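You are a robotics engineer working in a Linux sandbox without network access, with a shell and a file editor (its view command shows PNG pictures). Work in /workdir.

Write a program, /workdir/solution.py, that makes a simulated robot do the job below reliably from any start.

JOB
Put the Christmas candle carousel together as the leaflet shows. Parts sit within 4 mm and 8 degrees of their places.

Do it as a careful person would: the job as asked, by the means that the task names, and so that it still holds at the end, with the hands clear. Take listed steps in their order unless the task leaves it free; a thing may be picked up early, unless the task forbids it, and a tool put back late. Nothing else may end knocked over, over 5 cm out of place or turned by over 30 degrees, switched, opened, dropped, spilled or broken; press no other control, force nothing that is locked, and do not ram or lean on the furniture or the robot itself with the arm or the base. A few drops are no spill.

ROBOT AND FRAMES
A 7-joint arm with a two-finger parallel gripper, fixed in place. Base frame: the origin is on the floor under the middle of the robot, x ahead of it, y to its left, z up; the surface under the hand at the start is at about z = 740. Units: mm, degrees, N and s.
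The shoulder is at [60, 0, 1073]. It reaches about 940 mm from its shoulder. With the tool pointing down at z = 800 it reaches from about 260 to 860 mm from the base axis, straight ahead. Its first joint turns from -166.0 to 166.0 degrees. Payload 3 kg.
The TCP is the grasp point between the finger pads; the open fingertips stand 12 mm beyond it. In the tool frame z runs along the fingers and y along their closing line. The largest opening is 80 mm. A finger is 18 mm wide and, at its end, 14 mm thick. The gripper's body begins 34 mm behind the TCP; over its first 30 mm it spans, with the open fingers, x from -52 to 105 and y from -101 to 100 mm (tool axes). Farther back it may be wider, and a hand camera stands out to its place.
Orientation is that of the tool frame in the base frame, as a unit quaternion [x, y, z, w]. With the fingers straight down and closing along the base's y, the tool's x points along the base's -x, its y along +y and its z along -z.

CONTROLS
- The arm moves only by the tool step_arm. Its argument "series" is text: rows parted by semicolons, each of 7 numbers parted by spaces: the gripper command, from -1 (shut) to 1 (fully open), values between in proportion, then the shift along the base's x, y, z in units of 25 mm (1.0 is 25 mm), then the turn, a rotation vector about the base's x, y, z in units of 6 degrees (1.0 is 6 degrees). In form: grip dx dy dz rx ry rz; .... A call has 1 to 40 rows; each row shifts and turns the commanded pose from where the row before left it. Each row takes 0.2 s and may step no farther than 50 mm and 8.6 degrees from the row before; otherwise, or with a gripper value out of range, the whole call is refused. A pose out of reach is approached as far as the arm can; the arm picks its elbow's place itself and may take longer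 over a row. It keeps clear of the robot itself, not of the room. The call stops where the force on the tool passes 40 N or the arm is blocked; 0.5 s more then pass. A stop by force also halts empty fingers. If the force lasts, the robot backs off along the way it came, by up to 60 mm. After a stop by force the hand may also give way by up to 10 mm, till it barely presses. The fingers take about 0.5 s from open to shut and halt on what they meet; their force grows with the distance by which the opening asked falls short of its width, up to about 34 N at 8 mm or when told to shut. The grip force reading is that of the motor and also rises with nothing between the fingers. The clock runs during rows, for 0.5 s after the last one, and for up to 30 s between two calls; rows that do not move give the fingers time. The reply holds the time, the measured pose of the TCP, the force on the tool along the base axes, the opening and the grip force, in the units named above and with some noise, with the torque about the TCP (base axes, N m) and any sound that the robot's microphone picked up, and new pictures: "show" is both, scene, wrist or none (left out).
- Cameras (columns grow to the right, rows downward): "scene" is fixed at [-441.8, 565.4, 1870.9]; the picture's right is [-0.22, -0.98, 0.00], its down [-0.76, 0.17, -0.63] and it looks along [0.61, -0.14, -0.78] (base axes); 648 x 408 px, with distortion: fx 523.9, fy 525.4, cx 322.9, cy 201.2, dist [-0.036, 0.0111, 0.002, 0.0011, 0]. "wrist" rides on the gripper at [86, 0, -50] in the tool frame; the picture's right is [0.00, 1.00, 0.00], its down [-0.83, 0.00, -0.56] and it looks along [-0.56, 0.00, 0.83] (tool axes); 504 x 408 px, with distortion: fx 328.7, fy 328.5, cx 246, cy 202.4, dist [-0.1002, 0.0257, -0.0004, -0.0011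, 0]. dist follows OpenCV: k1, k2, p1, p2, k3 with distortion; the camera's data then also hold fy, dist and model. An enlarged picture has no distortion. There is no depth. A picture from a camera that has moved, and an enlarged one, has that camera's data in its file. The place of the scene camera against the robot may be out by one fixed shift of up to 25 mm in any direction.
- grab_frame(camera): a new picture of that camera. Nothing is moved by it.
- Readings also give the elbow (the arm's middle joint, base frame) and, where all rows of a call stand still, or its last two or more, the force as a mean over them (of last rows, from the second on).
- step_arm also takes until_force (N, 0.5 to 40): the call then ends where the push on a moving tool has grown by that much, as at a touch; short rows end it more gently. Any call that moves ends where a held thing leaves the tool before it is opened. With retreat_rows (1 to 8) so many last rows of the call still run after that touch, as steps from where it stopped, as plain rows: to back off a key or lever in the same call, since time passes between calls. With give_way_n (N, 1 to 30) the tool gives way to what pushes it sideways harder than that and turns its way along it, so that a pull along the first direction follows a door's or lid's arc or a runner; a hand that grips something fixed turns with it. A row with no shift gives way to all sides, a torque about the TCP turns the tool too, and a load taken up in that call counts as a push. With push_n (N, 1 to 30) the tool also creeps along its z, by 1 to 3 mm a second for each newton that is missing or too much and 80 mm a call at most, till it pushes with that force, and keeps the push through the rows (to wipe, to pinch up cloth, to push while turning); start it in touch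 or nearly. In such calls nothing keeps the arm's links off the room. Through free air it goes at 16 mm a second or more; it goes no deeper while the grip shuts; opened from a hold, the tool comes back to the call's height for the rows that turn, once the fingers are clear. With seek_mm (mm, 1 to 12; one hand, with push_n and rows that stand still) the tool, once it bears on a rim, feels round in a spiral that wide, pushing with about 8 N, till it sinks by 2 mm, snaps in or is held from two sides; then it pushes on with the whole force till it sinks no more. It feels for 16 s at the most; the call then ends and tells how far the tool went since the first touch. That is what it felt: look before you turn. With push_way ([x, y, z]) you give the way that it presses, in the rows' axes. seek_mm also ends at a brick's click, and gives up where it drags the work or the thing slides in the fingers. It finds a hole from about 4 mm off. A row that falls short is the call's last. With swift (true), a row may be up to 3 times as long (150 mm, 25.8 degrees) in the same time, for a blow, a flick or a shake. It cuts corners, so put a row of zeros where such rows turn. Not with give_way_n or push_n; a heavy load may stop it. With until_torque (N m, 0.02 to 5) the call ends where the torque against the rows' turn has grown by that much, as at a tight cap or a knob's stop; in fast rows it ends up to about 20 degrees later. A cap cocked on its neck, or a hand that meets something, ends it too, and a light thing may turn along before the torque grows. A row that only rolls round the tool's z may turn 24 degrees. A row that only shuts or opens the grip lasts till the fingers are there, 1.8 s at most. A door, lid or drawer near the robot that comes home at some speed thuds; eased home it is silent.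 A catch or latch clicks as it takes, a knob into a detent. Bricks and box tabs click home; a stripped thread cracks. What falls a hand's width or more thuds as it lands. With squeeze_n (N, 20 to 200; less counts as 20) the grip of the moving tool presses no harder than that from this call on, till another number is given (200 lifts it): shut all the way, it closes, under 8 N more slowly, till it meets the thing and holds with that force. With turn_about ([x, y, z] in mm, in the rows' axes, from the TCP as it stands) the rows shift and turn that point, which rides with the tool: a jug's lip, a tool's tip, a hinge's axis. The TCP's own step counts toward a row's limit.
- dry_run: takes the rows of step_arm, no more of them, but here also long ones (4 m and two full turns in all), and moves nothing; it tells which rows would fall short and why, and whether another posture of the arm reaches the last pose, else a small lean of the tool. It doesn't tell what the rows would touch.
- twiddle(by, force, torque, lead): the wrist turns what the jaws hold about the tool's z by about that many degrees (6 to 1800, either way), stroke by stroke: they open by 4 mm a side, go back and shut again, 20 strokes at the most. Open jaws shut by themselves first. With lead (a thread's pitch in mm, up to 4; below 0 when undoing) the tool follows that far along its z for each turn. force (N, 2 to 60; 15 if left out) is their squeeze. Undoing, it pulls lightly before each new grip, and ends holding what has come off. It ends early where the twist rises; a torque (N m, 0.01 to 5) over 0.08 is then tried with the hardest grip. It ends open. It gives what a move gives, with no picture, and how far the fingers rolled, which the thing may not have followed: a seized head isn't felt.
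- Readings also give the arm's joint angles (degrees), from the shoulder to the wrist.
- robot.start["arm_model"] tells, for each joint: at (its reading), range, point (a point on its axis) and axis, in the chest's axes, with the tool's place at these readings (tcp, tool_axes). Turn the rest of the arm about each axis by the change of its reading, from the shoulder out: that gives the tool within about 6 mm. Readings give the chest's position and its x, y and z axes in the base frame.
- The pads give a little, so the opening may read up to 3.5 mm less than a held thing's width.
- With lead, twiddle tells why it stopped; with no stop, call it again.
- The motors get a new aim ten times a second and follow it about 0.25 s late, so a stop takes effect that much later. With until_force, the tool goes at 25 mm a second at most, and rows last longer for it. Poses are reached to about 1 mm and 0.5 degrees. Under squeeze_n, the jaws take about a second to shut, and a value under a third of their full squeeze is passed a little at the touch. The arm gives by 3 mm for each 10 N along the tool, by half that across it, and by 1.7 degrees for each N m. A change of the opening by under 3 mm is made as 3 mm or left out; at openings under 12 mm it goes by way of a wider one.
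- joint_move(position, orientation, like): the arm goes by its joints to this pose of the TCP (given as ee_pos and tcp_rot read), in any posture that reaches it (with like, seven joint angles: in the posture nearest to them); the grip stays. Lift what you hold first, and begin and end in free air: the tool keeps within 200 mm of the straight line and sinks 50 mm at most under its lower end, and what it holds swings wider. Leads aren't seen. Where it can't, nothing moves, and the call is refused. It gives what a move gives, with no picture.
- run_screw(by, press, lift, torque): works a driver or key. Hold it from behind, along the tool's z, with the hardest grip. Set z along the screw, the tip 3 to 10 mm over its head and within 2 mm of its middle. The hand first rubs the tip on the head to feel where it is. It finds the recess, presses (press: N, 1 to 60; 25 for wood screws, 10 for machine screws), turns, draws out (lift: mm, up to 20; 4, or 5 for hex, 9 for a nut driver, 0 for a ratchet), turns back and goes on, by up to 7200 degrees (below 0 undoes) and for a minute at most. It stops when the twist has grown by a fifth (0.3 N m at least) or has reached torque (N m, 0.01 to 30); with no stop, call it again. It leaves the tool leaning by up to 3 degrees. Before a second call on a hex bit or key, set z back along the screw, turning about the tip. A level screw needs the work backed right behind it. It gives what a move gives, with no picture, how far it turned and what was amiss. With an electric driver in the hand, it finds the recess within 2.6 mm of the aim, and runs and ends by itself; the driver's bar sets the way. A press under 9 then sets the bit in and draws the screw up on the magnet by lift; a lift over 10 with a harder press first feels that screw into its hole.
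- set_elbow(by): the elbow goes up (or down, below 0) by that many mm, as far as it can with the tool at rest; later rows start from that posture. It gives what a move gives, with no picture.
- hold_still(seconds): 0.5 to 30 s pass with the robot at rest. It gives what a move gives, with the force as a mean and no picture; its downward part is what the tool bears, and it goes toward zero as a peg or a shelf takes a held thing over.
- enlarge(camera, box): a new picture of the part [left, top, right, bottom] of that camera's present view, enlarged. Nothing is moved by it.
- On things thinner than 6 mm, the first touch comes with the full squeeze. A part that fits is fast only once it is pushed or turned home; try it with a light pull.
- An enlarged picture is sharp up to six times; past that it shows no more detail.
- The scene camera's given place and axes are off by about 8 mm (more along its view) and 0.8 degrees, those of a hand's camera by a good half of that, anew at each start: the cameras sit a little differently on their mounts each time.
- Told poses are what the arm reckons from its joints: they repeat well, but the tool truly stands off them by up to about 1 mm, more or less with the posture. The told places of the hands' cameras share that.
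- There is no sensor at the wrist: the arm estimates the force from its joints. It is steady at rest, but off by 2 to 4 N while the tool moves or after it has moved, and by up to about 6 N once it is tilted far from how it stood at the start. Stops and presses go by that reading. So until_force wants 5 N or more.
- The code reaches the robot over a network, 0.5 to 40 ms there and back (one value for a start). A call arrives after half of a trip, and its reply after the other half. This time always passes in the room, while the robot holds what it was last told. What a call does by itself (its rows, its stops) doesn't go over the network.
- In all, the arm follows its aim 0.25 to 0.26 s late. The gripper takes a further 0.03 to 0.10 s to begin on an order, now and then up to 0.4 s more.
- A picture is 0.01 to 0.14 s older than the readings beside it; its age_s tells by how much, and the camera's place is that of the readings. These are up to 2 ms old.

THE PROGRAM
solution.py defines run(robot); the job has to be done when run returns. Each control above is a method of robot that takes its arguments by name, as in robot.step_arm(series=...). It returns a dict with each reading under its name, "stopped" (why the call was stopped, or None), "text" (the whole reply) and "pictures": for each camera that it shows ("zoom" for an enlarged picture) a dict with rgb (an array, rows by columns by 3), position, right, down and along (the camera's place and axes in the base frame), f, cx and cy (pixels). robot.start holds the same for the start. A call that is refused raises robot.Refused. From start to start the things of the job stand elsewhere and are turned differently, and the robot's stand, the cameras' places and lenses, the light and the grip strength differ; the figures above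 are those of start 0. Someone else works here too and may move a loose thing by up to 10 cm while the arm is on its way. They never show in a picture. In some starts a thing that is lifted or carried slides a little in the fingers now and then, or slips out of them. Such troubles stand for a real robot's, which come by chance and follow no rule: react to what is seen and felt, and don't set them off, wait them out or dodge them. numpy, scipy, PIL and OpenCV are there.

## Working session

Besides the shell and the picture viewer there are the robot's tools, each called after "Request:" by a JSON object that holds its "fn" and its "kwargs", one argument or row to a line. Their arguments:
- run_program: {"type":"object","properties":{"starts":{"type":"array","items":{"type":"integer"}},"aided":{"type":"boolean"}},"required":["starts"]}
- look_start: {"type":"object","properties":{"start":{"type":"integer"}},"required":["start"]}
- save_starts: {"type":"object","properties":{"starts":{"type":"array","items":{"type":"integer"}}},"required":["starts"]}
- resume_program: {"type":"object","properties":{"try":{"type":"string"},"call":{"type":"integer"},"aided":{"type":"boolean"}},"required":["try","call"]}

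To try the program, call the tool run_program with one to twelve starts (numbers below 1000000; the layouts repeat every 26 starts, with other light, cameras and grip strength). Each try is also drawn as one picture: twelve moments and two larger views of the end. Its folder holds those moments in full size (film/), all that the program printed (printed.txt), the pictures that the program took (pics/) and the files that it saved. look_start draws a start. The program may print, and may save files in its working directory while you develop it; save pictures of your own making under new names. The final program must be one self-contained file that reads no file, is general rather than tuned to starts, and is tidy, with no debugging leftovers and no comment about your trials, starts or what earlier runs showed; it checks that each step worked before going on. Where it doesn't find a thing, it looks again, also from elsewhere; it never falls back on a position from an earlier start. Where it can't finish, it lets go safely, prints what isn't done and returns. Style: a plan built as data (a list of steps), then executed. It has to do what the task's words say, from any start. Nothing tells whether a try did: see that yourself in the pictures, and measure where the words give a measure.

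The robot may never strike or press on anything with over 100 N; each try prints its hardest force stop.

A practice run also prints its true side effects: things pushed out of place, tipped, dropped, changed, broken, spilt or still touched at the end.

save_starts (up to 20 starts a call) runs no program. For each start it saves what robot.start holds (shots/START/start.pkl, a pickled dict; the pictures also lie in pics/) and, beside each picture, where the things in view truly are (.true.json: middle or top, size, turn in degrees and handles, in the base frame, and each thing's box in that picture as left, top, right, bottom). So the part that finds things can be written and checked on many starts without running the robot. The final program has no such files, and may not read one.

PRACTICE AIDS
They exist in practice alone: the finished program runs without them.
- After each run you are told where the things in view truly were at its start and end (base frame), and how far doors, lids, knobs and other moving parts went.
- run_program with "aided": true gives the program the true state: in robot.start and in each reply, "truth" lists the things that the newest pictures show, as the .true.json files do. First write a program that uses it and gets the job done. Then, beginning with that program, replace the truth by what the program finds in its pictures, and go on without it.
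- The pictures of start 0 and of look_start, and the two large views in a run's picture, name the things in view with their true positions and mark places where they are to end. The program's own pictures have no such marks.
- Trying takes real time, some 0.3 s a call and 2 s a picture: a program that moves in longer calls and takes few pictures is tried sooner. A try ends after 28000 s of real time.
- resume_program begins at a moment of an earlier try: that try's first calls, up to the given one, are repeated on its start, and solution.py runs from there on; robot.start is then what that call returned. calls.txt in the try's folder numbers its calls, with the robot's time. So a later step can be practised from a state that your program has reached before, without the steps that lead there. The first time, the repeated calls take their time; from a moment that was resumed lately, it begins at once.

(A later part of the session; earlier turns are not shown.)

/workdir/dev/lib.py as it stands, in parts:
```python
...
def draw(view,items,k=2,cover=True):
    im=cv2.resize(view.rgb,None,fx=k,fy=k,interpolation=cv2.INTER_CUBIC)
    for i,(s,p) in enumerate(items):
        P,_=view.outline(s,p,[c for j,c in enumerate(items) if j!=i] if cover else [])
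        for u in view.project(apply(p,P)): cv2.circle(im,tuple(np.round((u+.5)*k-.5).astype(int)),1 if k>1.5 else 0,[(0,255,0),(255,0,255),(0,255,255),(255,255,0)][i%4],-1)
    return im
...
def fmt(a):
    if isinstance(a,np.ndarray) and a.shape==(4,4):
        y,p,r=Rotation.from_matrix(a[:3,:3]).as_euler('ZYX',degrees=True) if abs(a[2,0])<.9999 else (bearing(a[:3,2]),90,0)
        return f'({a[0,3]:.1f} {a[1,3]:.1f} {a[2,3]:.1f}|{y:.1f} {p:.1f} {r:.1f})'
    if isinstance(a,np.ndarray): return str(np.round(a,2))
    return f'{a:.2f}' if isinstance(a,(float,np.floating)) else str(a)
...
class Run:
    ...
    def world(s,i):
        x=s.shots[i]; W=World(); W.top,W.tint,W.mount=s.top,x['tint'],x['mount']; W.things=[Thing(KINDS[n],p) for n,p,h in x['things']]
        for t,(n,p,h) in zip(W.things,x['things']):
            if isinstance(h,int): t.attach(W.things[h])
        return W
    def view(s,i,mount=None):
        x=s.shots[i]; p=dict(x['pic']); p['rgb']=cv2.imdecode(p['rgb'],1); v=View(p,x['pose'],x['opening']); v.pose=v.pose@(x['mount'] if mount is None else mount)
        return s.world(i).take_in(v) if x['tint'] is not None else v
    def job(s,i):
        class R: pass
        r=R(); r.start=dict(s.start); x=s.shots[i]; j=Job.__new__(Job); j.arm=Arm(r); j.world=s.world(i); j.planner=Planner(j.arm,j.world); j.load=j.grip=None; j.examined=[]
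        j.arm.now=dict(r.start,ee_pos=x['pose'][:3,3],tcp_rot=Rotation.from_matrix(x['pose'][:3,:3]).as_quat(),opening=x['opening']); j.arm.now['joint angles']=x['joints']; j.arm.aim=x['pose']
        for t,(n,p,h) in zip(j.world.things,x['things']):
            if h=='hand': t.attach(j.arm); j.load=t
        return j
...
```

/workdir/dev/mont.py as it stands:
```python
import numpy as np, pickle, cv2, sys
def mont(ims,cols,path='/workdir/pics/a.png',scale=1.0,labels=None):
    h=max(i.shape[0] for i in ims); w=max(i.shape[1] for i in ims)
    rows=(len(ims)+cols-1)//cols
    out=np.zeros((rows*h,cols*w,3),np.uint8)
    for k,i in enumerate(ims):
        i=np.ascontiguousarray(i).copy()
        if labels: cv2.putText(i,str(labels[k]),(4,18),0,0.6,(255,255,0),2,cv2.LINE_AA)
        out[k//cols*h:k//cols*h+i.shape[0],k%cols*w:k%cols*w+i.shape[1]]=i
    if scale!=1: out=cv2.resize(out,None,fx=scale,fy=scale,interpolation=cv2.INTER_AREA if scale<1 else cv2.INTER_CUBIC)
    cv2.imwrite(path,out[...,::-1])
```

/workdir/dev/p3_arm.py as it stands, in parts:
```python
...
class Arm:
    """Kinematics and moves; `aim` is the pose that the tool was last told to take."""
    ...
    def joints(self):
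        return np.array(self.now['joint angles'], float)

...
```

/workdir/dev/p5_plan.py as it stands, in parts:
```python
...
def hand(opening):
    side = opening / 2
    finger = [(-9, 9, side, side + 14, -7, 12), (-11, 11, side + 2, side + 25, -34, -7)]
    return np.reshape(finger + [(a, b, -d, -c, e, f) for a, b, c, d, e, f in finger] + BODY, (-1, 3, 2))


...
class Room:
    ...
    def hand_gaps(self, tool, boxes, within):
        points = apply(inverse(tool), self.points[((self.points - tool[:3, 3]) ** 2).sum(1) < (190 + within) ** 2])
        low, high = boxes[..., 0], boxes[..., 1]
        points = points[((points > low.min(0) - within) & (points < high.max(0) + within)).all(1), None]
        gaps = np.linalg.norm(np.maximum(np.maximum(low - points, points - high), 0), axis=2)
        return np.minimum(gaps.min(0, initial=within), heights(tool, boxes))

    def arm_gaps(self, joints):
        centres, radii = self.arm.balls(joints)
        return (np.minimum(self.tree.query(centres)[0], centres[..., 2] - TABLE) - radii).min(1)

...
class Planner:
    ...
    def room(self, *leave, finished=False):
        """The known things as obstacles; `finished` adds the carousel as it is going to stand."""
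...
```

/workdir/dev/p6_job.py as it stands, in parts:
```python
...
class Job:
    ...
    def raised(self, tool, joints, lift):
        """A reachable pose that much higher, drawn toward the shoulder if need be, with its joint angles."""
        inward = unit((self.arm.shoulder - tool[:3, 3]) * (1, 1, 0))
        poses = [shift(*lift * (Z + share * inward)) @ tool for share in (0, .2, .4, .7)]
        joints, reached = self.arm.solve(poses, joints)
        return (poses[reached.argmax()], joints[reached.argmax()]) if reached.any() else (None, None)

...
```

Request:
{"fn": "run_program", "kwargs": {
  "starts": [3,13,14,15,16,17,18,19,20,21,22,23],
  "aided": true
}}

```text
start 3: the program ran to its end; ended at 1362 s after 1000 calls; force stops 5, the hardest at 43 N; side effects: none; picture: runs/019_start3/film.png
truly, at the start (base frame, mm): carousel base middle [428.0, 442.0, 768.0], turned -50.0 degrees; carousel turntable middle [303.0, 704.0, 813.0], turned -49.0 degrees; wooden tree middle [315.0, 565.0, 769.0], turned 38.0 degrees; wooden tree middle [190.0, 691.0, 769.0], turned 94.0 degrees; wooden snowman middle [807.0, 108.0, 764.0], turned -170.0 degrees; carousel post middle [117.0, 651.0, 811.0], turned -48.0 degrees; carousel candle middle [191.0, 568.0, 781.0], turned -48.0 degrees; carousel post middle [154.0, 610.0, 811.0], turned -48.0 degrees; carousel candle middle [227.0, 527.0, 781.0], turned -48.0 degrees; carousel bridge middle [111.0, 491.0, 746.0], turned -47.0 degrees; fan hub middle [628.0, 354.0, 762.0], turned 103.0 degrees; fan vane middle [576.0, 147.0, 752.0], turned -47.0 degrees; fan vane middle [282.0, 254.0, 741.0], turned -5.0 degrees; fan vane middle [449.0, 221.0, 752.0], turned 51.0 degrees; fan vane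 middle [694.0, 237.0, 752.0], turned 105.0 degrees; fan vane middle [633.0, 43.0, 752.0], turned 171.0 degrees
truly, at the end (base frame, mm): carousel base middle [428.0, 442.0, 768.0], turned -50.0 degrees; carousel turntable middle [428.0, 441.0, 837.0], turned -106.0 degrees; wooden tree middle [437.0, 474.0, 801.0], turned 21.0 degrees; wooden tree middle [395.0, 433.0, 801.0], turned 153.0 degrees; wooden snowman middle [452.0, 417.0, 796.0], turned -172.0 degrees; carousel post middle [380.0, 498.0, 813.0], turned -50.0 degrees; carousel candle middle [487.0, 492.0, 799.0], turned 40.0 degrees; carousel post middle [476.0, 385.0, 813.0], turned -50.0 degrees; carousel candle middle [369.0, 391.0, 799.0], turned -64.0 degrees; carousel bridge middle [428.0, 442.0, 857.0], turned -50.0 degrees; fan hub middle [428.0, 441.0, 907.0], turned 133.0 degrees; fan vane middle [468.0, 398.0, 904.0], turned -47.0 degrees; fan vane middle [410.0, 385.0, 904.0], turned -107.0 degrees; fan vane middle [445.0, 498.0, 904.0], turned 73.0 degrees; fan vane middle [388.0, 484.0, 904.0], turned 133.0 degrees; fan vane middle [485.0, 454.0, 904.0], turned 13.0 degrees
1000 END cpu 215.15 wall 2266.48 | ['The carousel is put together.'] | flags: ['300 the hub is not where it was', '445 the hub is not where it was', '459 the hub is not where it was', '473 the hub is not where it was', '487 the hub is not where it was', '501 the hub is not where it was']

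start 13: the program ran to its end; ended at 1952 s after 1501 calls; force stops 19, the hardest at 47 N; side effects: none; picture: runs/019_start13/film.png
truly, at the start (base frame, mm): carousel base middle [430.0, 386.0, 768.0], turned -46.0 degrees; carousel turntable middle [337.0, 581.0, 813.0], turned -73.0 degrees; wooden tree middle [230.0, 681.0, 769.0], turned 68.0 degrees; wooden tree middle [311.0, 753.0, 769.0], turned -123.0 degrees; wooden snowman middle [474.0, 1.0, 764.0], turned -129.0 degrees; carousel post middle [130.0, 562.0, 811.0], turned -47.0 degrees; carousel candle middle [205.0, 481.0, 781.0], turned -47.0 degrees; carousel post middle [167.0, 522.0, 811.0], turned -47.0 degrees; carousel candle middle [243.0, 440.0, 781.0], turned -47.0 degrees; carousel bridge middle [139.0, 405.0, 746.0], turned 113.0 degrees; fan hub middle [526.0, 56.0, 762.0], turned -180.0 degrees; fan vane middle [264.0, 276.0, 751.0], turned -20.0 degrees; fan vane middle [585.0, 233.0, 764.0], turned 45.0 degrees; fan vane middle [472.0, 137.0, 752.0], turned 57.0 degrees; fan vane middle [835.0, 27.0, 752.0], turned 2.0 degrees; fan vane middle [824.0, 164.0, 751.0], turned 56.0 degrees
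truly, at the end (base frame, mm): carousel base middle [430.0, 386.0, 768.0], turned -46.0 degrees; carousel turntable middle [431.0, 386.0, 837.0], turned -104.0 degrees; wooden tree middle [438.0, 418.0, 801.0], turned 38.0 degrees; wooden tree middle [398.0, 376.0, 801.0], turned -137.0 degrees; wooden snowman middle [455.0, 362.0, 796.0], turned -142.0 degrees; carousel post middle [378.0, 439.0, 813.0], turned -46.0 degrees; carousel candle middle [486.0, 440.0, 799.0], turned 46.0 degrees; carousel post middle [482.0, 333.0, 813.0], turned -125.0 degrees; carousel candle middle [375.0, 331.0, 799.0], turned -73.0 degrees; carousel bridge middle [430.0, 386.0, 857.0], turned 134.0 degrees; fan hub middle [431.0, 385.0, 907.0], turned -157.0 degrees; fan vane middle [478.0, 350.0, 904.0], turned -37.0 degrees; fan vane middle [485.0, 409.0, 904.0], turned 23.0 degrees; fan vane middle [437.0, 444.0, 904.0], turned 83.0 degrees; fan vane middle [424.0, 327.0, 904.0], turned -97.0 degrees; fan vane middle [384.0, 421.0, 904.0], turned 143.0 degrees
1501 END cpu 301.55 wall 3655.22 | ['Not done: vane'] | flags: ['420 something has been moved', '452 the hub is not where it was', '469 the hub is not where it was', '486 the hub is not where it was', '503 the hub is not where it was', '520 the hub is not where it was']

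start 14: the program ran to its end; ended at 1849 s after 1269 calls; force stops 2, the hardest at 40 N; side effects: none; picture: runs/019_start14/film.png
truly, at the start (base frame, mm): carousel base middle [413.0, 469.0, 768.0], turned -128.0 degrees; carousel turntable middle [360.0, 698.0, 813.0], turned 29.0 degrees; wooden tree middle [54.0, 571.0, 769.0], turned -47.0 degrees; wooden tree middle [253.0, 736.0, 769.0], turned -44.0 degrees; wooden snowman middle [508.0, 242.0, 764.0], turned -141.0 degrees; carousel post middle [80.0, 689.0, 811.0], turned -46.0 degrees; carousel candle middle [157.0, 610.0, 781.0], turned -46.0 degrees; carousel post middle [118.0, 650.0, 811.0], turned -46.0 degrees; carousel candle middle [196.0, 570.0, 781.0], turned -46.0 degrees; carousel bridge middle [183.0, 460.0, 746.0], turned 148.0 degrees; fan hub middle [439.0, 147.0, 762.0], turned 67.0 degrees; fan vane middle [693.0, 408.0, 752.0], turned -141.0 degrees; fan vane middle [793.0, 90.0, 752.0], turned -53.0 degrees; fan vane middle [505.0, 614.0, 752.0], turned 120.0 degrees; fan vane middle [645.0, 479.0, 751.0], turned -37.0 degrees; fan vane middle [755.0, 344.0, 752.0], turned -98.0 degrees
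truly, at the end (base frame, mm): carousel base middle [412.0, 468.0, 768.0], turned -128.0 degrees; carousel turntable middle [412.0, 468.0, 837.0], turned 55.0 degrees; wooden tree middle [397.0, 499.0, 801.0], turned -37.0 degrees; wooden tree middle [392.0, 440.0, 801.0], turned 130.0 degrees; wooden snowman middle [446.0, 465.0, 796.0], turned -147.0 degrees; carousel post middle [367.0, 410.0, 813.0], turned -81.0 degrees; carousel candle middle [474.0, 421.0, 799.0], turned -22.0 degrees; carousel post middle [458.0, 527.0, 813.0], turned -112.0 degrees; carousel candle middle [351.0, 516.0, 799.0], turned -18.0 degrees; carousel bridge middle [413.0, 468.0, 857.0], turned -128.0 degrees; fan hub middle [412.0, 468.0, 908.0], turned 115.0 degrees; fan vane middle [378.0, 420.0, 903.0], turned -125.0 degrees; fan vane middle [470.0, 463.0, 904.0], turned -5.0 degrees; fan vane middle [270.0, 687.0, 752.0], turned -120.0 degrees; fan vane middle [445.0, 517.0, 905.0], turned 55.0 degrees; fan vane middle [437.0, 415.0, 903.0], turned -65.0 degrees
1269 END cpu 509.69 wall 2959.87 | ['Not done: vane'] | flags: ['615 the vane is not in its seat', '689 the hub is not where it was', '703 something has been moved', '719 something has been moved', '754 the hub is not where it was', '769 the hub is not where it was']

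start 15: the program ran to its end; ended at 1108 s after 827 calls; force stops 0; side effects: none; picture: runs/019_start15/film.png
truly, at the start (base frame, mm): carousel base middle [430.0, 396.0, 768.0], turned -45.0 degrees; carousel turntable middle [352.0, 614.0, 813.0], turned 88.0 degrees; wooden tree middle [219.0, 803.0, 769.0], turned -26.0 degrees; wooden tree middle [234.0, 694.0, 769.0], turned 31.0 degrees; wooden snowman middle [467.0, 223.0, 764.0], turned 154.0 degrees; carousel post middle [144.0, 636.0, 811.0], turned -48.0 degrees; carousel candle middle [218.0, 553.0, 781.0], turned -48.0 degrees; carousel post middle [181.0, 595.0, 811.0], turned -48.0 degrees; carousel candle middle [255.0, 512.0, 781.0], turned -48.0 degrees; carousel bridge middle [96.0, 485.0, 746.0], turned -34.0 degrees; fan hub middle [573.0, 10.0, 762.0], turned -135.0 degrees; fan vane middle [665.0, 306.0, 751.0], turned 37.0 degrees; fan vane middle [848.0, 301.0, 752.0], turned -48.0 degrees; fan vane middle [540.0, 517.0, 752.0], turned 129.0 degrees; fan vane middle [519.0, 118.0, 752.0], turned -57.0 degrees; fan vane middle [833.0, 124.0, 752.0], turned 90.0 degrees
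truly, at the end (base frame, mm): carousel base middle [430.0, 396.0, 768.0], turned -45.0 degrees; carousel turntable middle [430.0, 396.0, 837.0], turned 15.0 degrees; wooden tree middle [454.0, 372.0, 801.0], turned 123.0 degrees; wooden tree middle [439.0, 429.0, 801.0], turned -15.0 degrees; wooden snowman middle [397.0, 388.0, 796.0], turned -73.0 degrees; carousel post middle [377.0, 448.0, 813.0], turned -43.0 degrees; carousel candle middle [485.0, 451.0, 799.0], turned 47.0 degrees; carousel post middle [482.0, 344.0, 813.0], turned -120.0 degrees; carousel candle middle [375.0, 340.0, 799.0], turned -73.0 degrees; carousel bridge middle [430.0, 395.0, 857.0], turned -45.0 degrees; fan hub middle [430.0, 396.0, 908.0], turned -109.0 degrees; fan vane middle [411.0, 340.0, 902.0], turned -109.0 degrees; fan vane middle [391.0, 440.0, 908.0], turned 131.0 degrees; fan vane middle [540.0, 517.0, 752.0], turned 129.0 degrees; fan vane middle [372.0, 384.0, 903.0], turned -169.0 degrees; fan vane middle [469.0, 351.0, 903.0], turned -49.0 degrees
 827 END cpu 192.35 wall 1646.42 | ['Not done: vane'] | flags: ['457 the vane is not in its seat', '561 the vane does not go in', '743 the hub is not where it was', '757 the hub is not where it was', '771 the hub is not where it was', '785 the hub is not where it was']

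start 16: the program ran to its end; ended at 1624 s after 1137 calls; force stops 0; side effects: none; picture: runs/019_start16/film.png
truly, at the start (base frame, mm): carousel base middle [476.0, 396.0, 768.0], turned -46.0 degrees; carousel turntable middle [386.0, 688.0, 813.0], turned -133.0 degrees; wooden tree middle [504.0, 567.0, 769.0], turned 164.0 degrees; wooden tree middle [249.0, 767.0, 769.0], turned 129.0 degrees; wooden snowman middle [671.0, 415.0, 764.0], turned 22.0 degrees; carousel post middle [192.0, 655.0, 811.0], turned -28.0 degrees; carousel candle middle [290.0, 602.0, 781.0], turned -28.0 degrees; carousel post middle [240.0, 629.0, 811.0], turned -28.0 degrees; carousel candle middle [338.0, 576.0, 781.0], turned -28.0 degrees; carousel bridge middle [294.0, 358.0, 746.0], turned 131.0 degrees; fan hub middle [515.0, 188.0, 762.0], turned -148.0 degrees; fan vane middle [767.0, 354.0, 751.0], turned -158.0 degrees; fan vane middle [775.0, 33.0, 751.0], turned 131.0 degrees; fan vane middle [589.0, 28.0, 752.0], turned -55.0 degrees; fan vane middle [837.0, 219.0, 751.0], turned -84.0 degrees; fan vane middle [655.0, 125.0, 752.0], turned -19.0 degrees
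truly, at the end (base frame, mm): carousel base middle [476.0, 395.0, 768.0], turned -46.0 degrees; carousel turntable middle [477.0, 395.0, 837.0], turned -102.0 degrees; wooden tree middle [484.0, 428.0, 801.0], turned 165.0 degrees; wooden tree middle [444.0, 385.0, 801.0], turned -49.0 degrees; wooden snowman middle [501.0, 372.0, 796.0], turned -21.0 degrees; carousel post middle [425.0, 448.0, 813.0], turned -15.0 degrees; carousel candle middle [532.0, 450.0, 799.0], turned 44.0 degrees; carousel post middle [528.0, 342.0, 813.0], turned -91.0 degrees; carousel candle middle [420.0, 341.0, 799.0], turned -75.0 degrees; carousel bridge middle [476.0, 395.0, 857.0], turned 134.0 degrees; fan hub middle [477.0, 396.0, 908.0], turned -108.0 degrees; fan vane middle [516.0, 351.0, 904.0], turned -48.0 degrees; fan vane middle [535.0, 407.0, 904.0], turned 12.0 degrees; fan vane middle [459.0, 340.0, 904.0], turned -108.0 degrees; fan vane middle [438.0, 440.0, 905.0], turned 132.0 degrees; fan vane middle [419.0, 384.0, 904.0], turned -168.0 degrees
1137 END cpu 267.54 wall 2236.11 | ['Not done: vane'] | flags: ['301 the hub is not where it was', '326 the base is not where it was', '462 something has been moved', '517 the hub is not where it was', '573 there is no clear way', '591 the hub is not where it was']

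start 17: the program ran to its end; ended at 1649 s after 1171 calls; force stops 0; side effects: none; picture: runs/019_start17/film.png
truly, at the start (base frame, mm): carousel base middle [405.0, 275.0, 768.0], turned -142.0 degrees; carousel turntable middle [239.0, 750.0, 813.0], turned 162.0 degrees; wooden tree middle [324.0, 625.0, 769.0], turned -145.0 degrees; wooden snowman middle [780.0, 166.0, 764.0], turned -124.0 degrees; carousel post middle [207.0, 548.0, 811.0], turned -50.0 degrees; carousel candle middle [279.0, 463.0, 781.0], turned -50.0 degrees; carousel post middle [243.0, 506.0, 811.0], turned -50.0 degrees; carousel candle middle [314.0, 421.0, 781.0], turned -50.0 degrees; carousel bridge middle [196.0, 390.0, 746.0], turned -34.0 degrees; fan hub middle [692.0, -25.0, 762.0], turned 84.0 degrees; fan vane middle [762.0, 276.0, 752.0], turned 58.0 degrees; fan vane middle [628.0, 385.0, 751.0], turned 72.0 degrees; fan vane middle [650.0, 258.0, 751.0], turned -61.0 degrees; fan vane middle [587.0, 77.0, 752.0], turned 95.0 degrees; fan vane middle [472.0, 125.0, 752.0], turned -142.0 degrees; fan vane middle [840.0, -79.0, 752.0], turned -157.0 degrees
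truly, at the end (base frame, mm): carousel base middle [405.0, 275.0, 768.0], turned -142.0 degrees; carousel turntable middle [405.0, 275.0, 837.0], turned 159.0 degrees; wooden tree middle [379.0, 254.0, 801.0], turned 60.0 degrees; wooden tree middle [399.0, 308.0, 801.0], turned 166.0 degrees; wooden snowman middle [437.0, 263.0, 796.0], turned -130.0 degrees; carousel post middle [346.0, 229.0, 813.0], turned -82.0 degrees; carousel candle middle [453.0, 214.0, 799.0], turned -34.0 degrees; carousel post middle [462.0, 321.0, 813.0], turned -112.0 degrees; carousel bridge middle [404.0, 275.0, 857.0], turned -142.0 degrees; fan hub middle [405.0, 275.0, 908.0], turned 92.0 degrees; fan vane middle [454.0, 307.0, 905.0], turned 32.0 degrees; fan vane middle [352.0, 302.0, 905.0], turned 152.0 degrees; fan vane middle [587.0, 212.0, 758.0], turned -54.0 degrees; fan vane middle [355.0, 243.0, 904.0], turned -148.0 degrees; fan vane middle [407.0, 216.0, 903.0], turned -88.0 degrees; fan vane middle [457.0, 247.0, 904.0], turned -28.0 degrees
1171 END cpu 282.31 wall 2555.64 | ['Not done: vane'] | flags: ['739 the hub is not where it was', '753 the hub is not where it was', '767 the hub is not where it was', '781 the hub is not where it was', '795 the hub is not where it was', '809 the hub is not where it was']

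start 18: the program ran to its end; ended at 1494 s after 1041 calls; force stops 0; side effects: none; picture: runs/019_start18/film.png
truly, at the start (base frame, mm): carousel base middle [486.0, 328.0, 768.0], turned -40.0 degrees; carousel turntable middle [369.0, 596.0, 813.0], turned 146.0 degrees; wooden tree middle [265.0, 623.0, 769.0], turned -154.0 degrees; wooden tree middle [327.0, 714.0, 769.0], turned 16.0 degrees; wooden snowman middle [697.0, 322.0, 764.0], turned 116.0 degrees; carousel post middle [198.0, 533.0, 811.0], turned -36.0 degrees; carousel candle middle [288.0, 468.0, 781.0], turned -36.0 degrees; carousel post middle [242.0, 501.0, 811.0], turned -36.0 degrees; carousel candle middle [332.0, 435.0, 781.0], turned -36.0 degrees; carousel bridge middle [181.0, 443.0, 746.0], turned -52.0 degrees; fan hub middle [322.0, 266.0, 762.0], turned -131.0 degrees; fan vane middle [533.0, 46.0, 752.0], turned 96.0 degrees; fan vane middle [690.0, 41.0, 752.0], turned 133.0 degrees; fan vane middle [429.0, 147.0, 752.0], turned 157.0 degrees; fan vane middle [651.0, -73.0, 751.0], turned -65.0 degrees; fan vane middle [852.0, 6.0, 752.0], turned 58.0 degrees
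truly, at the end (base frame, mm): carousel base middle [486.0, 328.0, 768.0], turned -40.0 degrees; carousel turntable middle [485.0, 328.0, 837.0], turned 141.0 degrees; wooden tree middle [490.0, 362.0, 801.0], turned 166.0 degrees; wooden tree middle [454.0, 316.0, 801.0], turned 67.0 degrees; wooden snowman middle [512.0, 307.0, 796.0], turned 76.0 degrees; carousel post middle [542.0, 280.0, 813.0], turned -115.0 degrees; carousel candle middle [536.0, 388.0, 799.0], turned -7.0 degrees; carousel post middle [429.0, 376.0, 813.0], turned -99.0 degrees; carousel candle middle [435.0, 269.0, 799.0], turned -84.0 degrees; carousel bridge middle [485.0, 328.0, 857.0], turned -41.0 degrees; fan hub middle [485.0, 328.0, 908.0], turned -158.0 degrees; fan vane middle [739.0, 80.0, 758.0], turned -142.0 degrees; fan vane middle [690.0, 41.0, 752.0], turned 133.0 degrees; fan vane middle [429.0, 147.0, 752.0], turned 157.0 degrees; fan vane middle [651.0, -73.0, 751.0], turned -65.0 degrees; fan vane middle [430.0, 306.0, 904.0], turned -158.0 degrees
1041 END cpu 204.35 wall 2249.70 | ['Not done: vane'] | flags: ['440 the hub is not where it was', '454 the hub is not where it was', '468 the hub is not where it was', '482 the hub is not where it was', '496 the hub is not where it was', '510 the hub is not where it was']

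start 19: the program ran to its end; ended at 1048 s after 775 calls; force stops 0; side effects: none; picture: runs/019_start19/film.png
truly, at the start (base frame, mm): carousel base middle [419.0, 483.0, 768.0], turned -42.0 degrees; carousel turntable middle [190.0, 813.0, 813.0], turned -131.0 degrees; wooden tree middle [293.0, 653.0, 769.0], turned -109.0 degrees; wooden tree middle [342.0, 716.0, 769.0], turned -8.0 degrees; wooden snowman middle [456.0, 188.0, 764.0], turned 159.0 degrees; carousel post middle [114.0, 665.0, 811.0], turned -43.0 degrees; carousel candle middle [195.0, 590.0, 781.0], turned -43.0 degrees; carousel post middle [154.0, 628.0, 811.0], turned -43.0 degrees; carousel candle middle [236.0, 553.0, 781.0], turned -43.0 degrees; carousel bridge middle [99.0, 559.0, 746.0], turned 134.0 degrees; fan hub middle [240.0, 415.0, 762.0], turned 179.0 degrees; fan vane middle [554.0, 384.0, 764.0], turned 45.0 degrees; fan vane middle [731.0, 274.0, 751.0], turned 130.0 degrees; fan vane middle [736.0, 432.0, 751.0], turned -56.0 degrees; fan vane middle [571.0, 162.0, 751.0], turned -22.0 degrees; fan vane middle [390.0, 261.0, 751.0], turned 157.0 degrees
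truly, at the end (base frame, mm): carousel base middle [419.0, 483.0, 768.0], turned -42.0 degrees; carousel turntable middle [419.0, 483.0, 837.0], turned -101.0 degrees; wooden tree middle [425.0, 516.0, 801.0], turned -135.0 degrees; wooden tree middle [387.0, 471.0, 801.0], turned 25.0 degrees; wooden snowman middle [445.0, 460.0, 796.0], turned 116.0 degrees; carousel post middle [473.0, 433.0, 813.0], turned -132.0 degrees; carousel candle middle [471.0, 540.0, 799.0], turned 51.0 degrees; carousel post middle [364.0, 532.0, 813.0], turned -27.0 degrees; carousel candle middle [366.0, 425.0, 799.0], turned -55.0 degrees; carousel bridge middle [419.0, 482.0, 857.0], turned 138.0 degrees; fan hub middle [419.0, 483.0, 907.0], turned 146.0 degrees; fan vane middle [414.0, 424.0, 904.0], turned -94.0 degrees; fan vane middle [366.0, 458.0, 904.0], turned -154.0 degrees; fan vane middle [424.0, 542.0, 904.0], turned 86.0 degrees; fan vane middle [370.0, 516.0, 904.0], turned 146.0 degrees; fan vane middle [467.0, 450.0, 904.0], turned -34.0 degrees
 775 END cpu 204.05 wall 1446.35 | ['The carousel is put together.'] | flags: ['419 something has been moved', '582 the vane is not in its seat', '597 the vane is not where it was', '614 the vane is not where it was', '629 the vane is not where it was']

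start 20: the program ran to its end; ended at 1731 s after 1188 calls; force stops 0; side effects: none; picture: runs/019_start20/film.png
truly, at the start (base frame, mm): carousel base middle [420.0, 430.0, 768.0], turned -62.0 degrees; carousel turntable middle [380.0, 690.0, 813.0], turned 150.0 degrees; wooden tree middle [284.0, 731.0, 769.0], turned -163.0 degrees; wooden tree middle [119.0, 739.0, 769.0], turned 17.0 degrees; wooden snowman middle [655.0, 381.0, 764.0], turned -9.0 degrees; carousel post middle [161.0, 668.0, 811.0], turned -27.0 degrees; carousel candle middle [260.0, 618.0, 781.0], turned -27.0 degrees; carousel post middle [210.0, 643.0, 811.0], turned -27.0 degrees; carousel candle middle [309.0, 592.0, 781.0], turned -27.0 degrees; carousel bridge middle [242.0, 367.0, 746.0], turned 134.0 degrees; fan hub middle [501.0, 200.0, 762.0], turned -146.0 degrees; fan vane middle [560.0, 319.0, 764.0], turned 43.0 degrees; fan vane middle [547.0, 79.0, 752.0], turned -76.0 degrees; fan vane middle [631.0, 243.0, 764.0], turned 43.0 degrees; fan vane middle [738.0, 213.0, 752.0], turned 28.0 degrees; fan vane middle [726.0, 8.0, 752.0], turned -60.0 degrees
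truly, at the end (base frame, mm): carousel base middle [419.0, 429.0, 768.0], turned -62.0 degrees; carousel turntable middle [420.0, 429.0, 837.0], turned 119.0 degrees; wooden tree middle [386.0, 430.0, 801.0], turned -29.0 degrees; wooden tree middle [437.0, 459.0, 801.0], turned -44.0 degrees; wooden snowman middle [436.0, 399.0, 796.0], turned -71.0 degrees; carousel post middle [385.0, 495.0, 813.0], turned -48.0 degrees; carousel candle middle [488.0, 465.0, 799.0], turned 29.0 degrees; carousel post middle [454.0, 363.0, 813.0], turned -33.0 degrees; carousel candle middle [350.0, 393.0, 799.0], turned -60.0 degrees; carousel bridge middle [419.0, 429.0, 857.0], turned 117.0 degrees; fan hub middle [750.0, -56.0, 762.0], turned -127.0 degrees; fan vane middle [715.0, -103.0, 759.0], turned -127.0 degrees; fan vane middle [738.0, 213.0, 752.0], turned 28.0 degrees; fan vane middle [692.0, -49.0, 759.0], turned 173.0 degrees
1188 END cpu 291.01 wall 3275.75 | ['Not done: vane'] | flags: ['253 the candle does not go in', '598 the hub is not where it was', '612 the hub is not where it was', '626 the hub is not where it was', '640 the hub is not where it was', '654 the hub is not where it was']

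start 21: the program ran to its end; ended at 638 s after 525 calls; force stops 0; side effects: none; picture: runs/019_start21/film.png
truly, at the start (base frame, mm): carousel base middle [417.0, 417.0, 768.0], turned -45.0 degrees; carousel turntable middle [374.0, 645.0, 813.0], turned -50.0 degrees; wooden tree middle [272.0, 719.0, 769.0], turned 157.0 degrees; wooden tree middle [-2.0, 670.0, 769.0], turned 102.0 degrees; wooden snowman middle [500.0, 82.0, 764.0], turned 81.0 degrees; carousel post middle [110.0, 668.0, 811.0], turned -40.0 degrees; carousel candle middle [194.0, 596.0, 781.0], turned -40.0 degrees; carousel post middle [152.0, 632.0, 811.0], turned -40.0 degrees; carousel candle middle [236.0, 560.0, 781.0], turned -40.0 degrees; carousel bridge middle [118.0, 505.0, 746.0], turned -69.0 degrees; fan hub middle [369.0, 238.0, 762.0], turned 111.0 degrees; fan vane middle [608.0, 310.0, 752.0], turned 35.0 degrees; fan vane middle [823.0, 113.0, 751.0], turned -68.0 degrees; fan vane middle [777.0, 296.0, 752.0], turned -26.0 degrees; fan vane middle [645.0, 425.0, 752.0], turned 93.0 degrees; fan vane middle [533.0, 194.0, 752.0], turned 114.0 degrees
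truly, at the end (base frame, mm): carousel base middle [417.0, 417.0, 768.0], turned -45.0 degrees; carousel turntable middle [417.0, 417.0, 837.0], turned -104.0 degrees; wooden tree middle [425.0, 450.0, 801.0], turned 129.0 degrees; wooden tree middle [385.0, 408.0, 801.0], turned 148.0 degrees; wooden snowman middle [442.0, 393.0, 796.0], turned 51.0 degrees; carousel post middle [469.0, 365.0, 813.0], turned -121.0 degrees; carousel candle middle [472.0, 472.0, 799.0], turned 48.0 degrees; carousel post middle [365.0, 470.0, 813.0], turned -30.0 degrees; carousel candle middle [362.0, 362.0, 799.0], turned -75.0 degrees; carousel bridge middle [417.0, 418.0, 857.0], turned 135.0 degrees; fan hub middle [417.0, 417.0, 908.0], turned 134.0 degrees; fan vane middle [608.0, 310.0, 752.0], turned 35.0 degrees; fan vane middle [376.0, 460.0, 903.0], turned 134.0 degrees; fan vane middle [777.0, 296.0, 752.0], turned -26.0 degrees; fan vane middle [474.0, 432.0, 907.0], turned 14.0 degrees; fan vane middle [360.0, 402.0, 904.0], turned -166.0 degrees
 525 END cpu 85.39 wall 913.02 | ['Not done: vane'] | flags: ['294 the hub is not where it was', '525 there is no clear way', '525 there is no clear way', '525 there is no clear way', '525 there is no clear way', '525 there is no clear way']

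start 22: the program ran to its end; ended at 1557 s after 1094 calls; force stops 0; side effects: none; picture: runs/019_start22/film.png
truly, at the start (base frame, mm): carousel base middle [413.0, 504.0, 768.0], turned -40.0 degrees; carousel turntable middle [267.0, 811.0, 813.0], turned 14.0 degrees; wooden tree middle [196.0, 519.0, 769.0], turned 168.0 degrees; wooden tree middle [15.0, 735.0, 769.0], turned 69.0 degrees; wooden snowman middle [502.0, 224.0, 764.0], turned -4.0 degrees; carousel post middle [110.0, 745.0, 811.0], turned -38.0 degrees; carousel candle middle [198.0, 677.0, 781.0], turned -38.0 degrees; carousel post middle [154.0, 711.0, 811.0], turned -38.0 degrees; carousel candle middle [242.0, 644.0, 781.0], turned -38.0 degrees; carousel bridge middle [259.0, 402.0, 746.0], turned -34.0 degrees; fan hub middle [388.0, 289.0, 762.0], turned -6.0 degrees; fan vane middle [636.0, 513.0, 751.0], turned 141.0 degrees; fan vane middle [641.0, 92.0, 752.0], turned 34.0 degrees; fan vane middle [879.0, 295.0, 752.0], turned -19.0 degrees; fan vane middle [686.0, 368.0, 751.0], turned -74.0 degrees; fan vane middle [798.0, 350.0, 752.0], turned -139.0 degrees
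truly, at the end (base frame, mm): carousel base middle [413.0, 504.0, 768.0], turned -40.0 degrees; carousel turntable middle [413.0, 505.0, 837.0], turned 21.0 degrees; wooden tree middle [419.0, 538.0, 801.0], turned -156.0 degrees; wooden tree middle [381.0, 493.0, 801.0], turned 118.0 degrees; wooden snowman middle [439.0, 483.0, 796.0], turned -46.0 degrees; carousel post middle [470.0, 457.0, 813.0], turned -115.0 degrees; carousel candle middle [463.0, 564.0, 799.0], turned 51.0 degrees; carousel post middle [356.0, 552.0, 813.0], turned -26.0 degrees; carousel candle middle [363.0, 444.0, 799.0], turned -69.0 degrees; carousel bridge middle [413.0, 504.0, 857.0], turned -40.0 degrees; fan hub middle [412.0, 504.0, 908.0], turned 22.0 degrees; fan vane middle [636.0, 513.0, 751.0], turned 141.0 degrees; fan vane middle [467.0, 526.0, 906.0], turned 22.0 degrees; fan vane middle [723.0, 180.0, 758.0], turned 122.0 degrees; fan vane middle [358.0, 482.0, 902.0], turned -158.0 degrees; fan vane middle [366.0, 541.0, 904.0], turned 141.0 degrees
1094 END cpu 216.26 wall 2330.53 | ['Not done: vane'] | flags: ['394 something has been moved', '602 the hub is not where it was', '616 something has been moved', '630 the hub is not where it was', '647 the hub is not where it was', '661 the hub is not where it was']

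start 23: the program ran to its end; ended at 690 s after 508 calls; force stops 0; side effects: none; picture: runs/019_start23/film.png
truly, at the start (base frame, mm): carousel base middle [488.0, 347.0, 768.0], turned -45.0 degrees; carousel turntable middle [388.0, 536.0, 813.0], turned 131.0 degrees; wooden tree middle [183.0, 721.0, 769.0], turned 20.0 degrees; wooden tree middle [277.0, 758.0, 769.0], turned -48.0 degrees; wooden snowman middle [272.0, 319.0, 764.0], turned 47.0 degrees; carousel post middle [179.0, 550.0, 811.0], turned -36.0 degrees; carousel candle middle [269.0, 484.0, 781.0], turned -36.0 degrees; carousel post middle [224.0, 517.0, 811.0], turned -36.0 degrees; carousel candle middle [313.0, 452.0, 781.0], turned -36.0 degrees; carousel bridge middle [139.0, 440.0, 746.0], turned 158.0 degrees; fan hub middle [712.0, 368.0, 762.0], turned 87.0 degrees; fan vane middle [591.0, 487.0, 752.0], turned 82.0 degrees; fan vane middle [768.0, -61.0, 752.0], turned -47.0 degrees; fan vane middle [454.0, 161.0, 752.0], turned -27.0 degrees; fan vane middle [742.0, 259.0, 751.0], turned -163.0 degrees; fan vane middle [836.0, 131.0, 752.0], turned 152.0 degrees
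truly, at the end (base frame, mm): carousel base middle [488.0, 347.0, 768.0], turned -45.0 degrees; carousel turntable middle [488.0, 346.0, 837.0], turned 136.0 degrees; wooden tree middle [496.0, 379.0, 801.0], turned -9.0 degrees; wooden tree middle [456.0, 337.0, 801.0], turned -47.0 degrees; wooden snowman middle [513.0, 323.0, 796.0], turned -28.0 degrees; carousel post middle [540.0, 294.0, 813.0], turned -119.0 degrees; carousel candle middle [543.0, 402.0, 799.0], turned -14.0 degrees; carousel post middle [435.0, 399.0, 813.0], turned -15.0 degrees; carousel candle middle [433.0, 292.0, 799.0], turned -74.0 degrees; carousel bridge middle [488.0, 346.0, 857.0], turned 135.0 degrees; fan hub middle [488.0, 346.0, 908.0], turned 77.0 degrees; fan vane middle [51.0, 689.0, 751.0], turned 87.0 degrees; fan vane middle [768.0, -61.0, 752.0], turned -47.0 degrees; fan vane middle [656.0, 12.0, 751.0], turned -4.0 degrees; fan vane middle [531.0, 306.0, 903.0], turned -43.0 degrees; fan vane middle [431.0, 329.0, 906.0], turned -163.0 degrees
 508 END cpu 132.39 wall 989.10 | ['Not done: vane'] | flags: ['383 something has been moved', '480 the hub is not where it was', '508 there is no clear way', '508 there is no clear way', '508 there is no clear way', '508 there is no clear way']
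```

```bash
cd /workdir/dev; ./lg 019_start18 425 456 120; echo; ./lg 019_start3 288 302 120; for s in 3 13 14 15 16 17 18 19 20 21 22 23; do echo -n "$s: "; grep TROUBLE ../runs/019_start$s/log.txt | cut -c14- | sort | uniq -c | tr -s ' ' | tr '\n' ';'; echo; done
```

```text
#81  427   sight vane (765.6 103.4 755.2|-141.1 0.6 -28.6) 0.75 184 1
 430   gripped 8.70 (771.6 93.4 776.9|-141.0 0.3 151.7)
 434   sight vane (786.3 77.3 816.5|-141.1 -0.1 -28.3) 0.63 230 1
#82  440   sight vane (503.9 314.5 950.1|-37.9 0.3 -1.4) 0.66 234 1
#83  440 spin hub (486.0 328.2 883.3|22.1 0.2 -0.1) (485.0 328.8 883.4|-36.5 -0.1 0.1) [np.float64(0.47), np.float64(0.4
 440   sight hub (484.9 328.9 883.4|-36.5 -0.3 0.3) 0.61 155 1
 440 TROUBLE the hub is not where it was
 444   sight vane (454.9 423.3 1002.0|107.8 -6.3 -0.8) 0.69 215 1
#84  447   sight vane (471.6 319.0 1020.2|-142.3 -24.8 -0.7) 0.61 214 1
#85  450   sight vane (569.1 275.6 1001.8|-32.5 -6.3 -0.8) 0.63 222 1
#86  450 follow (485.1 328.4 740.3|139.9 0.2 0.2) 0.68 695
 450 spin hub (484.8 329.7 884.6|-36.1 -0.4 0.1) (485.9 328.5 884.6|22.1 -1.5 -0.3) [np.float64(0.37), np.float64(0.56),
 454   sight vane (503.2 315.2 952.5|-38.0 -0.9 1.1) 0.66 234 1
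#87  454 spin hub (485.9 328.5 884.6|22.1 -1.5 -0.3) (485.9 328.2 884.2|-38.0 -1.3 1.1) [np.float64(0.53), np.float64(0.
 454   sight hub (485.6 328.4 883.7|-38.0 -1.5 1.1) 0.60 149 1
 454 TROUBLE the hub is not where it was

 289   inserted -0.57 [0 0] [ 0.2  0.4 -0.6] (405.7 466.9 865.0|-49.8 0.1 -178.7)
#59  294   sight base (427.9 441.2 740.1|130.2 0.0 0.0) 0.71 828 1
 294   sight bridge (428.1 441.1 849.8|130.3 -0.1 0.1) 0.83 263 1
 294   seat 0.81 0.15
 294   seat 0.81 0.15
 294 move hub 58 2.80 (627.9 353.0 739.6|42.5 -0.1 0.2) tool (628.0 353.0 754.6|-152.5 0.0 179.8)
#60  300   sight hub (627.5 353.1 739.6|42.7 -0.1 0.2) 0.03 445 5
 300 TROUBLE the hub is not where it was
3:  3 something has been moved; 16 the hub is not where it was; 1 the vane does not go in;
13:  1 something has been moved; 21 the hub is not where it was; 4 the vane does not go in; 1 the vane is not in its seat; 1 the vane is not where it was;
14:  1 no vane can be taken; 3 something has been moved; 4 the hub is not where it was; 1 the vane is not in its seat; 3 the vane is not where it was;
15:  5 the hub is not where it was; 1 the vane does not go in; 1 the vane is not in its seat; 28 there is no clear way;
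16:  2 something has been moved; 1 the base is not where it was; 7 the hub is not where it was; 9 the vane could not be gripped; 1 the vane is not in its seat; 1 the vane is not where it was; 1 the vane slipped out of the fingers; 1 there is no clear way;
17:  31 the hub is not where it was;
18:  43 the hub is not where it was;
19:  1 something has been moved; 1 the vane is not in its seat; 3 the vane is not where it was;
20:  4 something has been moved; 1 the candle does not go in; 38 the hub is not where it was;
21:  1 the hub is not where it was; 39 there is no clear way;
22:  2 something has been moved; 34 the hub is not where it was;
23:  1 something has been moved; 1 the hub is not where it was; 39 there is no clear way;
```

```bash
cd /workdir/dev && grep -h STOP ../runs/019_start3/log.txt | cut -c1-150; echo; grep -h STOP ../runs/019_start14/log.txt | cut -c1-150; echo; grep -h STOP ../runs/019_start13/log.txt | cut -c1-150 | head -8; grep -h -B3 "no clear way" ../runs/019_start21/log.txt | head -12 | cut -c1-130;  grep -h -B6 "no clear way" ../runs/019_start23/log.txt | head -9 | cut -c1-130; grep -h -B5 "no clear way" ../runs/019_start15/log.txt | head -7 | cut -c1-130
```

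```text
 917 STOP step_arm stopped in row 2: the force on the tool passed its limit at 42 N (the readings are from after the stop); the commanded pose is now 
 924 STOP step_arm stopped in row 2: the force on the tool passed its limit at 41 N (the readings are from after the stop); the commanded pose is now 
 931 STOP step_arm stopped in row 2: the force on the tool passed its limit at 43 N (the readings are from after the stop); the commanded pose is now 
 938 STOP step_arm stopped in row 2: the force on the tool passed its limit at 41 N (the readings are from after the stop); the commanded pose is now 

1134 STOP step_arm stopped in row 1: the force on the tool passed its limit at 40 N (the readings are from after the stop); the commanded pose is now 
1181 STOP step_arm stopped in row 1: the force on the tool passed its limit at 40 N (the readings are from after the stop); the commanded pose is now 

1129 STOP step_arm stopped in row 2: the force on the tool passed its limit at 41 N (the readings are from after the stop); the commanded pose is now 
1230 STOP step_arm stopped in row 2: the force on the tool passed its limit at 40 N (the readings are from after the stop); the commanded pose is now 
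1237 STOP step_arm stopped in row 2: the force on the tool passed its limit at 45 N (the readings are from after the stop); the commanded pose is now 
1244 STOP step_arm stopped in row 2: the force on the tool passed its limit at 44 N (the readings are from after the stop); the commanded pose is now 
1251 STOP step_arm stopped in row 2: the force on the tool passed its limit at 47 N (the readings are from after the stop); the commanded pose is now 
1258 STOP step_arm stopped in row 2: the force on the tool passed its limit at 45 N (the readings are from after the stop); the commanded pose is now 
1325 STOP step_arm stopped in row 2: the force on the tool passed its limit at 45 N (the readings are from after the stop); the commanded pose is now 
1332 STOP step_arm stopped in row 2: the force on the tool passed its limit at 46 N (the readings are from after the stop); the commanded pose is now 
 521   sight hub (419.2 417.4 882.7|134.3 1.1 -1.7) 0.63 946 1
 521   sight vane (433.6 402.4 901.4|-39.6 -1.3 1.9) 0.15 193 3
 525   look #100
 525 TROUBLE there is no clear way
 525 TROUBLE there is no clear way
 525 TROUBLE there is no clear way
 525 TROUBLE there is no clear way
 525 TROUBLE there is no clear way
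 525 TROUBLE there is no clear way
 525 TROUBLE there is no clear way
 525 TROUBLE there is no clear way
 525 TROUBLE there is no clear way
 499   inserted -0.19 [0 0] [-0.5  0.6  0.6] (503.7 331.0 935.0|-43.4 0.4 -178.8)
 504   look #95
 504 spin hub (487.7 347.3 884.1|16.2 -0.9 0.5) (487.7 347.6 884.2|137.5 -0.4 -1.2) [np.float64(0.64), np.float64(0.66), np.float6
 504   sight hub (487.7 347.7 884.2|137.5 -0.5 -1.3) 0.67 468 1
 504   sight vane (491.6 368.2 903.1|74.6 -1.3 -0.3) 0.15 189 3
 508   look #96
 508 TROUBLE there is no clear way
 508 TROUBLE there is no clear way
 508 TROUBLE there is no clear way
 823   look #160
 823   sight hub (429.9 395.0 880.8|130.2 -0.6 -1.2) 0.57 948 1
 823   sight vane (415.3 412.2 902.6|131.5 -2.0 -1.8) 0.64 236 1
 823   seat 3.68 1.51
 827   look #161
 827 TROUBLE there is no clear way
 827 TROUBLE there is no clear way
```

```bash
cd /workdir/dev && ./lg 019_start3 895 945 150 | grep -v "^.*sight hub" | cut -c1-60,61-150 | head -40; grep STOP ../runs/019_start3/log.txt | head -1 | cut -c140-400; cat > t1.py <<'EOF'
from lib import *
for s,i in ((21,100),(23,96),(15,161)):
    r=Run(f'019_start{s}'); j=r.job(i); room=j.planner.room(None); a=j.arm
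    print(s,fmt(a.aim),a.joints.round(0),'armgap',room.arm_gaps(a.joints[None]).round(0),'hand',room.hand_gaps(a.aim,hand(80),50).min().round(0))
    for lift in (0,40,80,160,240):
        p,q=j.raised(a.aim,a.joints,lift)
        print('  ',lift,None if p is None else (fmt(p),q.round(0),room.arm_gaps(q[None]).round(0),room.hand_gaps(p,hand(80),50).min().round(0)))
EOF
python3 t1.py
```

```text
 895   sight vane (436.1 462.6 949.9|70.7 -0.2 2.4) 0.69 200 1
#190  898   sight vane (436.9 463.9 932.5|71.4 -0.7 3.2) 0.73 200 1
#191  900   stop in row 3:  [-0.4 -0.2  5.1] [439.4 468.8 952. ]
 901   inserted 16.72 [0 0] [-0.6 -0.6  4.8] (439.3 468.7 952.0|71.3 10.8 -177.7)
 904   sight vane (437.9 465.0 931.6|70.9 4.3 1.3) 0.55 199 32
#192  906   stop in row 4:  [ 1.2 -0.3  5.2] [439.1 466.4 951.2]
 907   inserted 21.42 [1.4 0. ] [1.3 0.  5. ] (438.5 465.7 951.6|71.8 7.1 -176.3)
 910   sight vane (436.0 463.6 933.2|71.5 5.2 3.8) 0.71 236 1
#193  912   stop in row 2:  [0.4 0.4 4.9] [438.6 466.6 951. ]
 913   inserted 23.42 [-1.4  0. ] [0.2 0.4 6.3] (438.7 466.7 951.0|71.1 0.7 -177.2)
 916   sight vane (437.4 465.9 932.4|71.2 -0.5 2.2) 0.70 236 1
#194  917 STOP step_arm stopped in row 2: the force on the tool passed its limit at 42 N (the readings are from after the stop); the commanded pose is
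 919   stop in row 3:  [ 0.6 -0.3  5.4] [439.5 466.3 950.9]
 920   inserted 23.32 [0.  1.4] [ 0.6 -0.3  5.9] (439.8 466.3 950.8|71.6 -0.3 -177.2)
 923   sight vane (438.7 465.5 932.6|71.1 -1.3 2.4) 0.72 236 1
#195  924 STOP step_arm stopped in row 2: the force on the tool passed its limit at 41 N (the readings are from after the stop); the commanded pose is
 926   stop in row 3:  [ 1.1 -1.2  7.4] [438.5 467.5 950.9]
 927   inserted 23.75 [ 0.  -1.4] [ 1.2 -0.8  5.4] (437.7 466.2 951.1|71.5 -0.2 -176.8)
 930   sight vane (435.7 466.4 932.8|71.2 -0.2 2.9) 0.70 237 1
#196  931 STOP step_arm stopped in row 2: the force on the tool passed its limit at 43 N (the readings are from after the stop); the commanded pose is
 933   stop in row 3:  [ 0.3 -1.   6.3] [437.8 464.9 951.1]
 934   inserted 23.81 [2.8 0. ] [ 0.8 -1.   7.5] (438.1 464.9 951.0|71.6 -0.5 -176.7)
 937   sight vane (438.2 463.9 932.6|71.1 -2.0 2.6) 0.72 236 1
#197  938 STOP step_arm stopped in row 2: the force on the tool passed its limit at 41 N (the readings are from after the stop); the commanded pose is
 940   stop in row 3:  [ 0.9 -0.9  7.3] [440.6 468.7 950.4]
 941   inserted 23.32 [-2.8  0. ] [ 1.3 -0.6  7.7] (440.2 468.5 950.4|71.5 -0.1 -176.9)
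 942 unload (732.1 138.0 755.3|-132.2 -0.2 -28.0)
ose is now the measured one [439.9 466.  950.9]
21 (421.5 465.1 1181.6|113.0 -6.3 179.9) [ 39.   3.  12. 100.   5.  75. 117.] armgap [386.] hand 50.0
   0 None
   40 ('(404.3 443.0 1221.6|113.0 -6.3 179.9)', array([ 38.,  -2.,  12., 100.,   6.,  80., 116.]), array([423.]), np.float64(50.0))
   80 ('(387.1 420.9 1261.6|113.0 -6.3 179.9)', array([ 38.,  -6.,  12.,  99.,   7.,  85., 116.]), array([457.]), np.float64(50.0))
   160 ('(352.8 376.7 1341.6|113.0 -6.3 179.9)', array([ 36., -13.,  12.,  93.,   8.,  97., 115.]), array([524.]), np.float64(50.0))
   240 ('(318.4 332.4 1421.6|113.0 -6.3 179.9)', array([ 33., -15.,  12.,  82.,   9., 110., 115.]), array([549.]), np.float64(50.0))
23 (462.5 496.2 1183.0|112.8 -6.2 180.0) [ 45.  12.   5.  87.   5.  78. 116.] armgap [383.] hand 50.0
   0 None
   40 None
   80 None
   160 None
   240 None
15 (336.3 522.4 1183.9|123.1 -6.2 179.8) [ 55.   3.   6.  99.   5.  75. 116.] armgap [389.] hand 50.0
   0 ('(336.3 522.4 1183.9|123.1 -6.2 179.8)', array([ 55.,   3.,   6.,  99.,   5.,  75., 116.]), array([389.]), np.float64(50.0))
   40 None
   80 None
   160 None
   240 None
```

```bash
cd /workdir/dev && python3 -c "
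from lib import *
r=Run('019_start18'); print(Arm(type('R',(),{'start':r.start})).limits)
r2=Run('019_start20')
ims=[]
for rr,i in ((r,80),(r,83),(r,86)):
    v=rr.view(i); j=rr.job(i); items=[(t.shape,t.pose) for t in j.world.things]
    ims.append(draw(v,items,1.3)[::-1,::-1])
mont(ims,3,labels=[80,83,86])
"; grep -n "move hub\|unload\|forget\|find hub" ../runs/019_start20/log.txt | cut -c1-150
```

```text
[[-164.  -99. -164.    6. -164.  -33. -209.]
 [ 164.   99.  164.  174.  164.  179.  119.]]
24:  45 find hub (500.9 199.0 739.7|33.0 0.0 -0.1) 0.59 1.05 4
162: 242 unload (656.0 400.0 740.3|30.0 0.0 0.0)
260: 397 move hub 58 2.85 (500.3 199.0 739.6|32.8 -0.0 -0.1) tool (500.3 199.0 754.6|-162.2 0.0 -179.9)
806:1144 unload (559.1 202.0 755.0|45.8 -0.3 -28.0)
817:1162 unload (647.4 227.8 755.1|-134.2 0.0 -28.0)
828:1177 unload (725.0 -52.7 759.8|172.7 15.9 -0.7)
```

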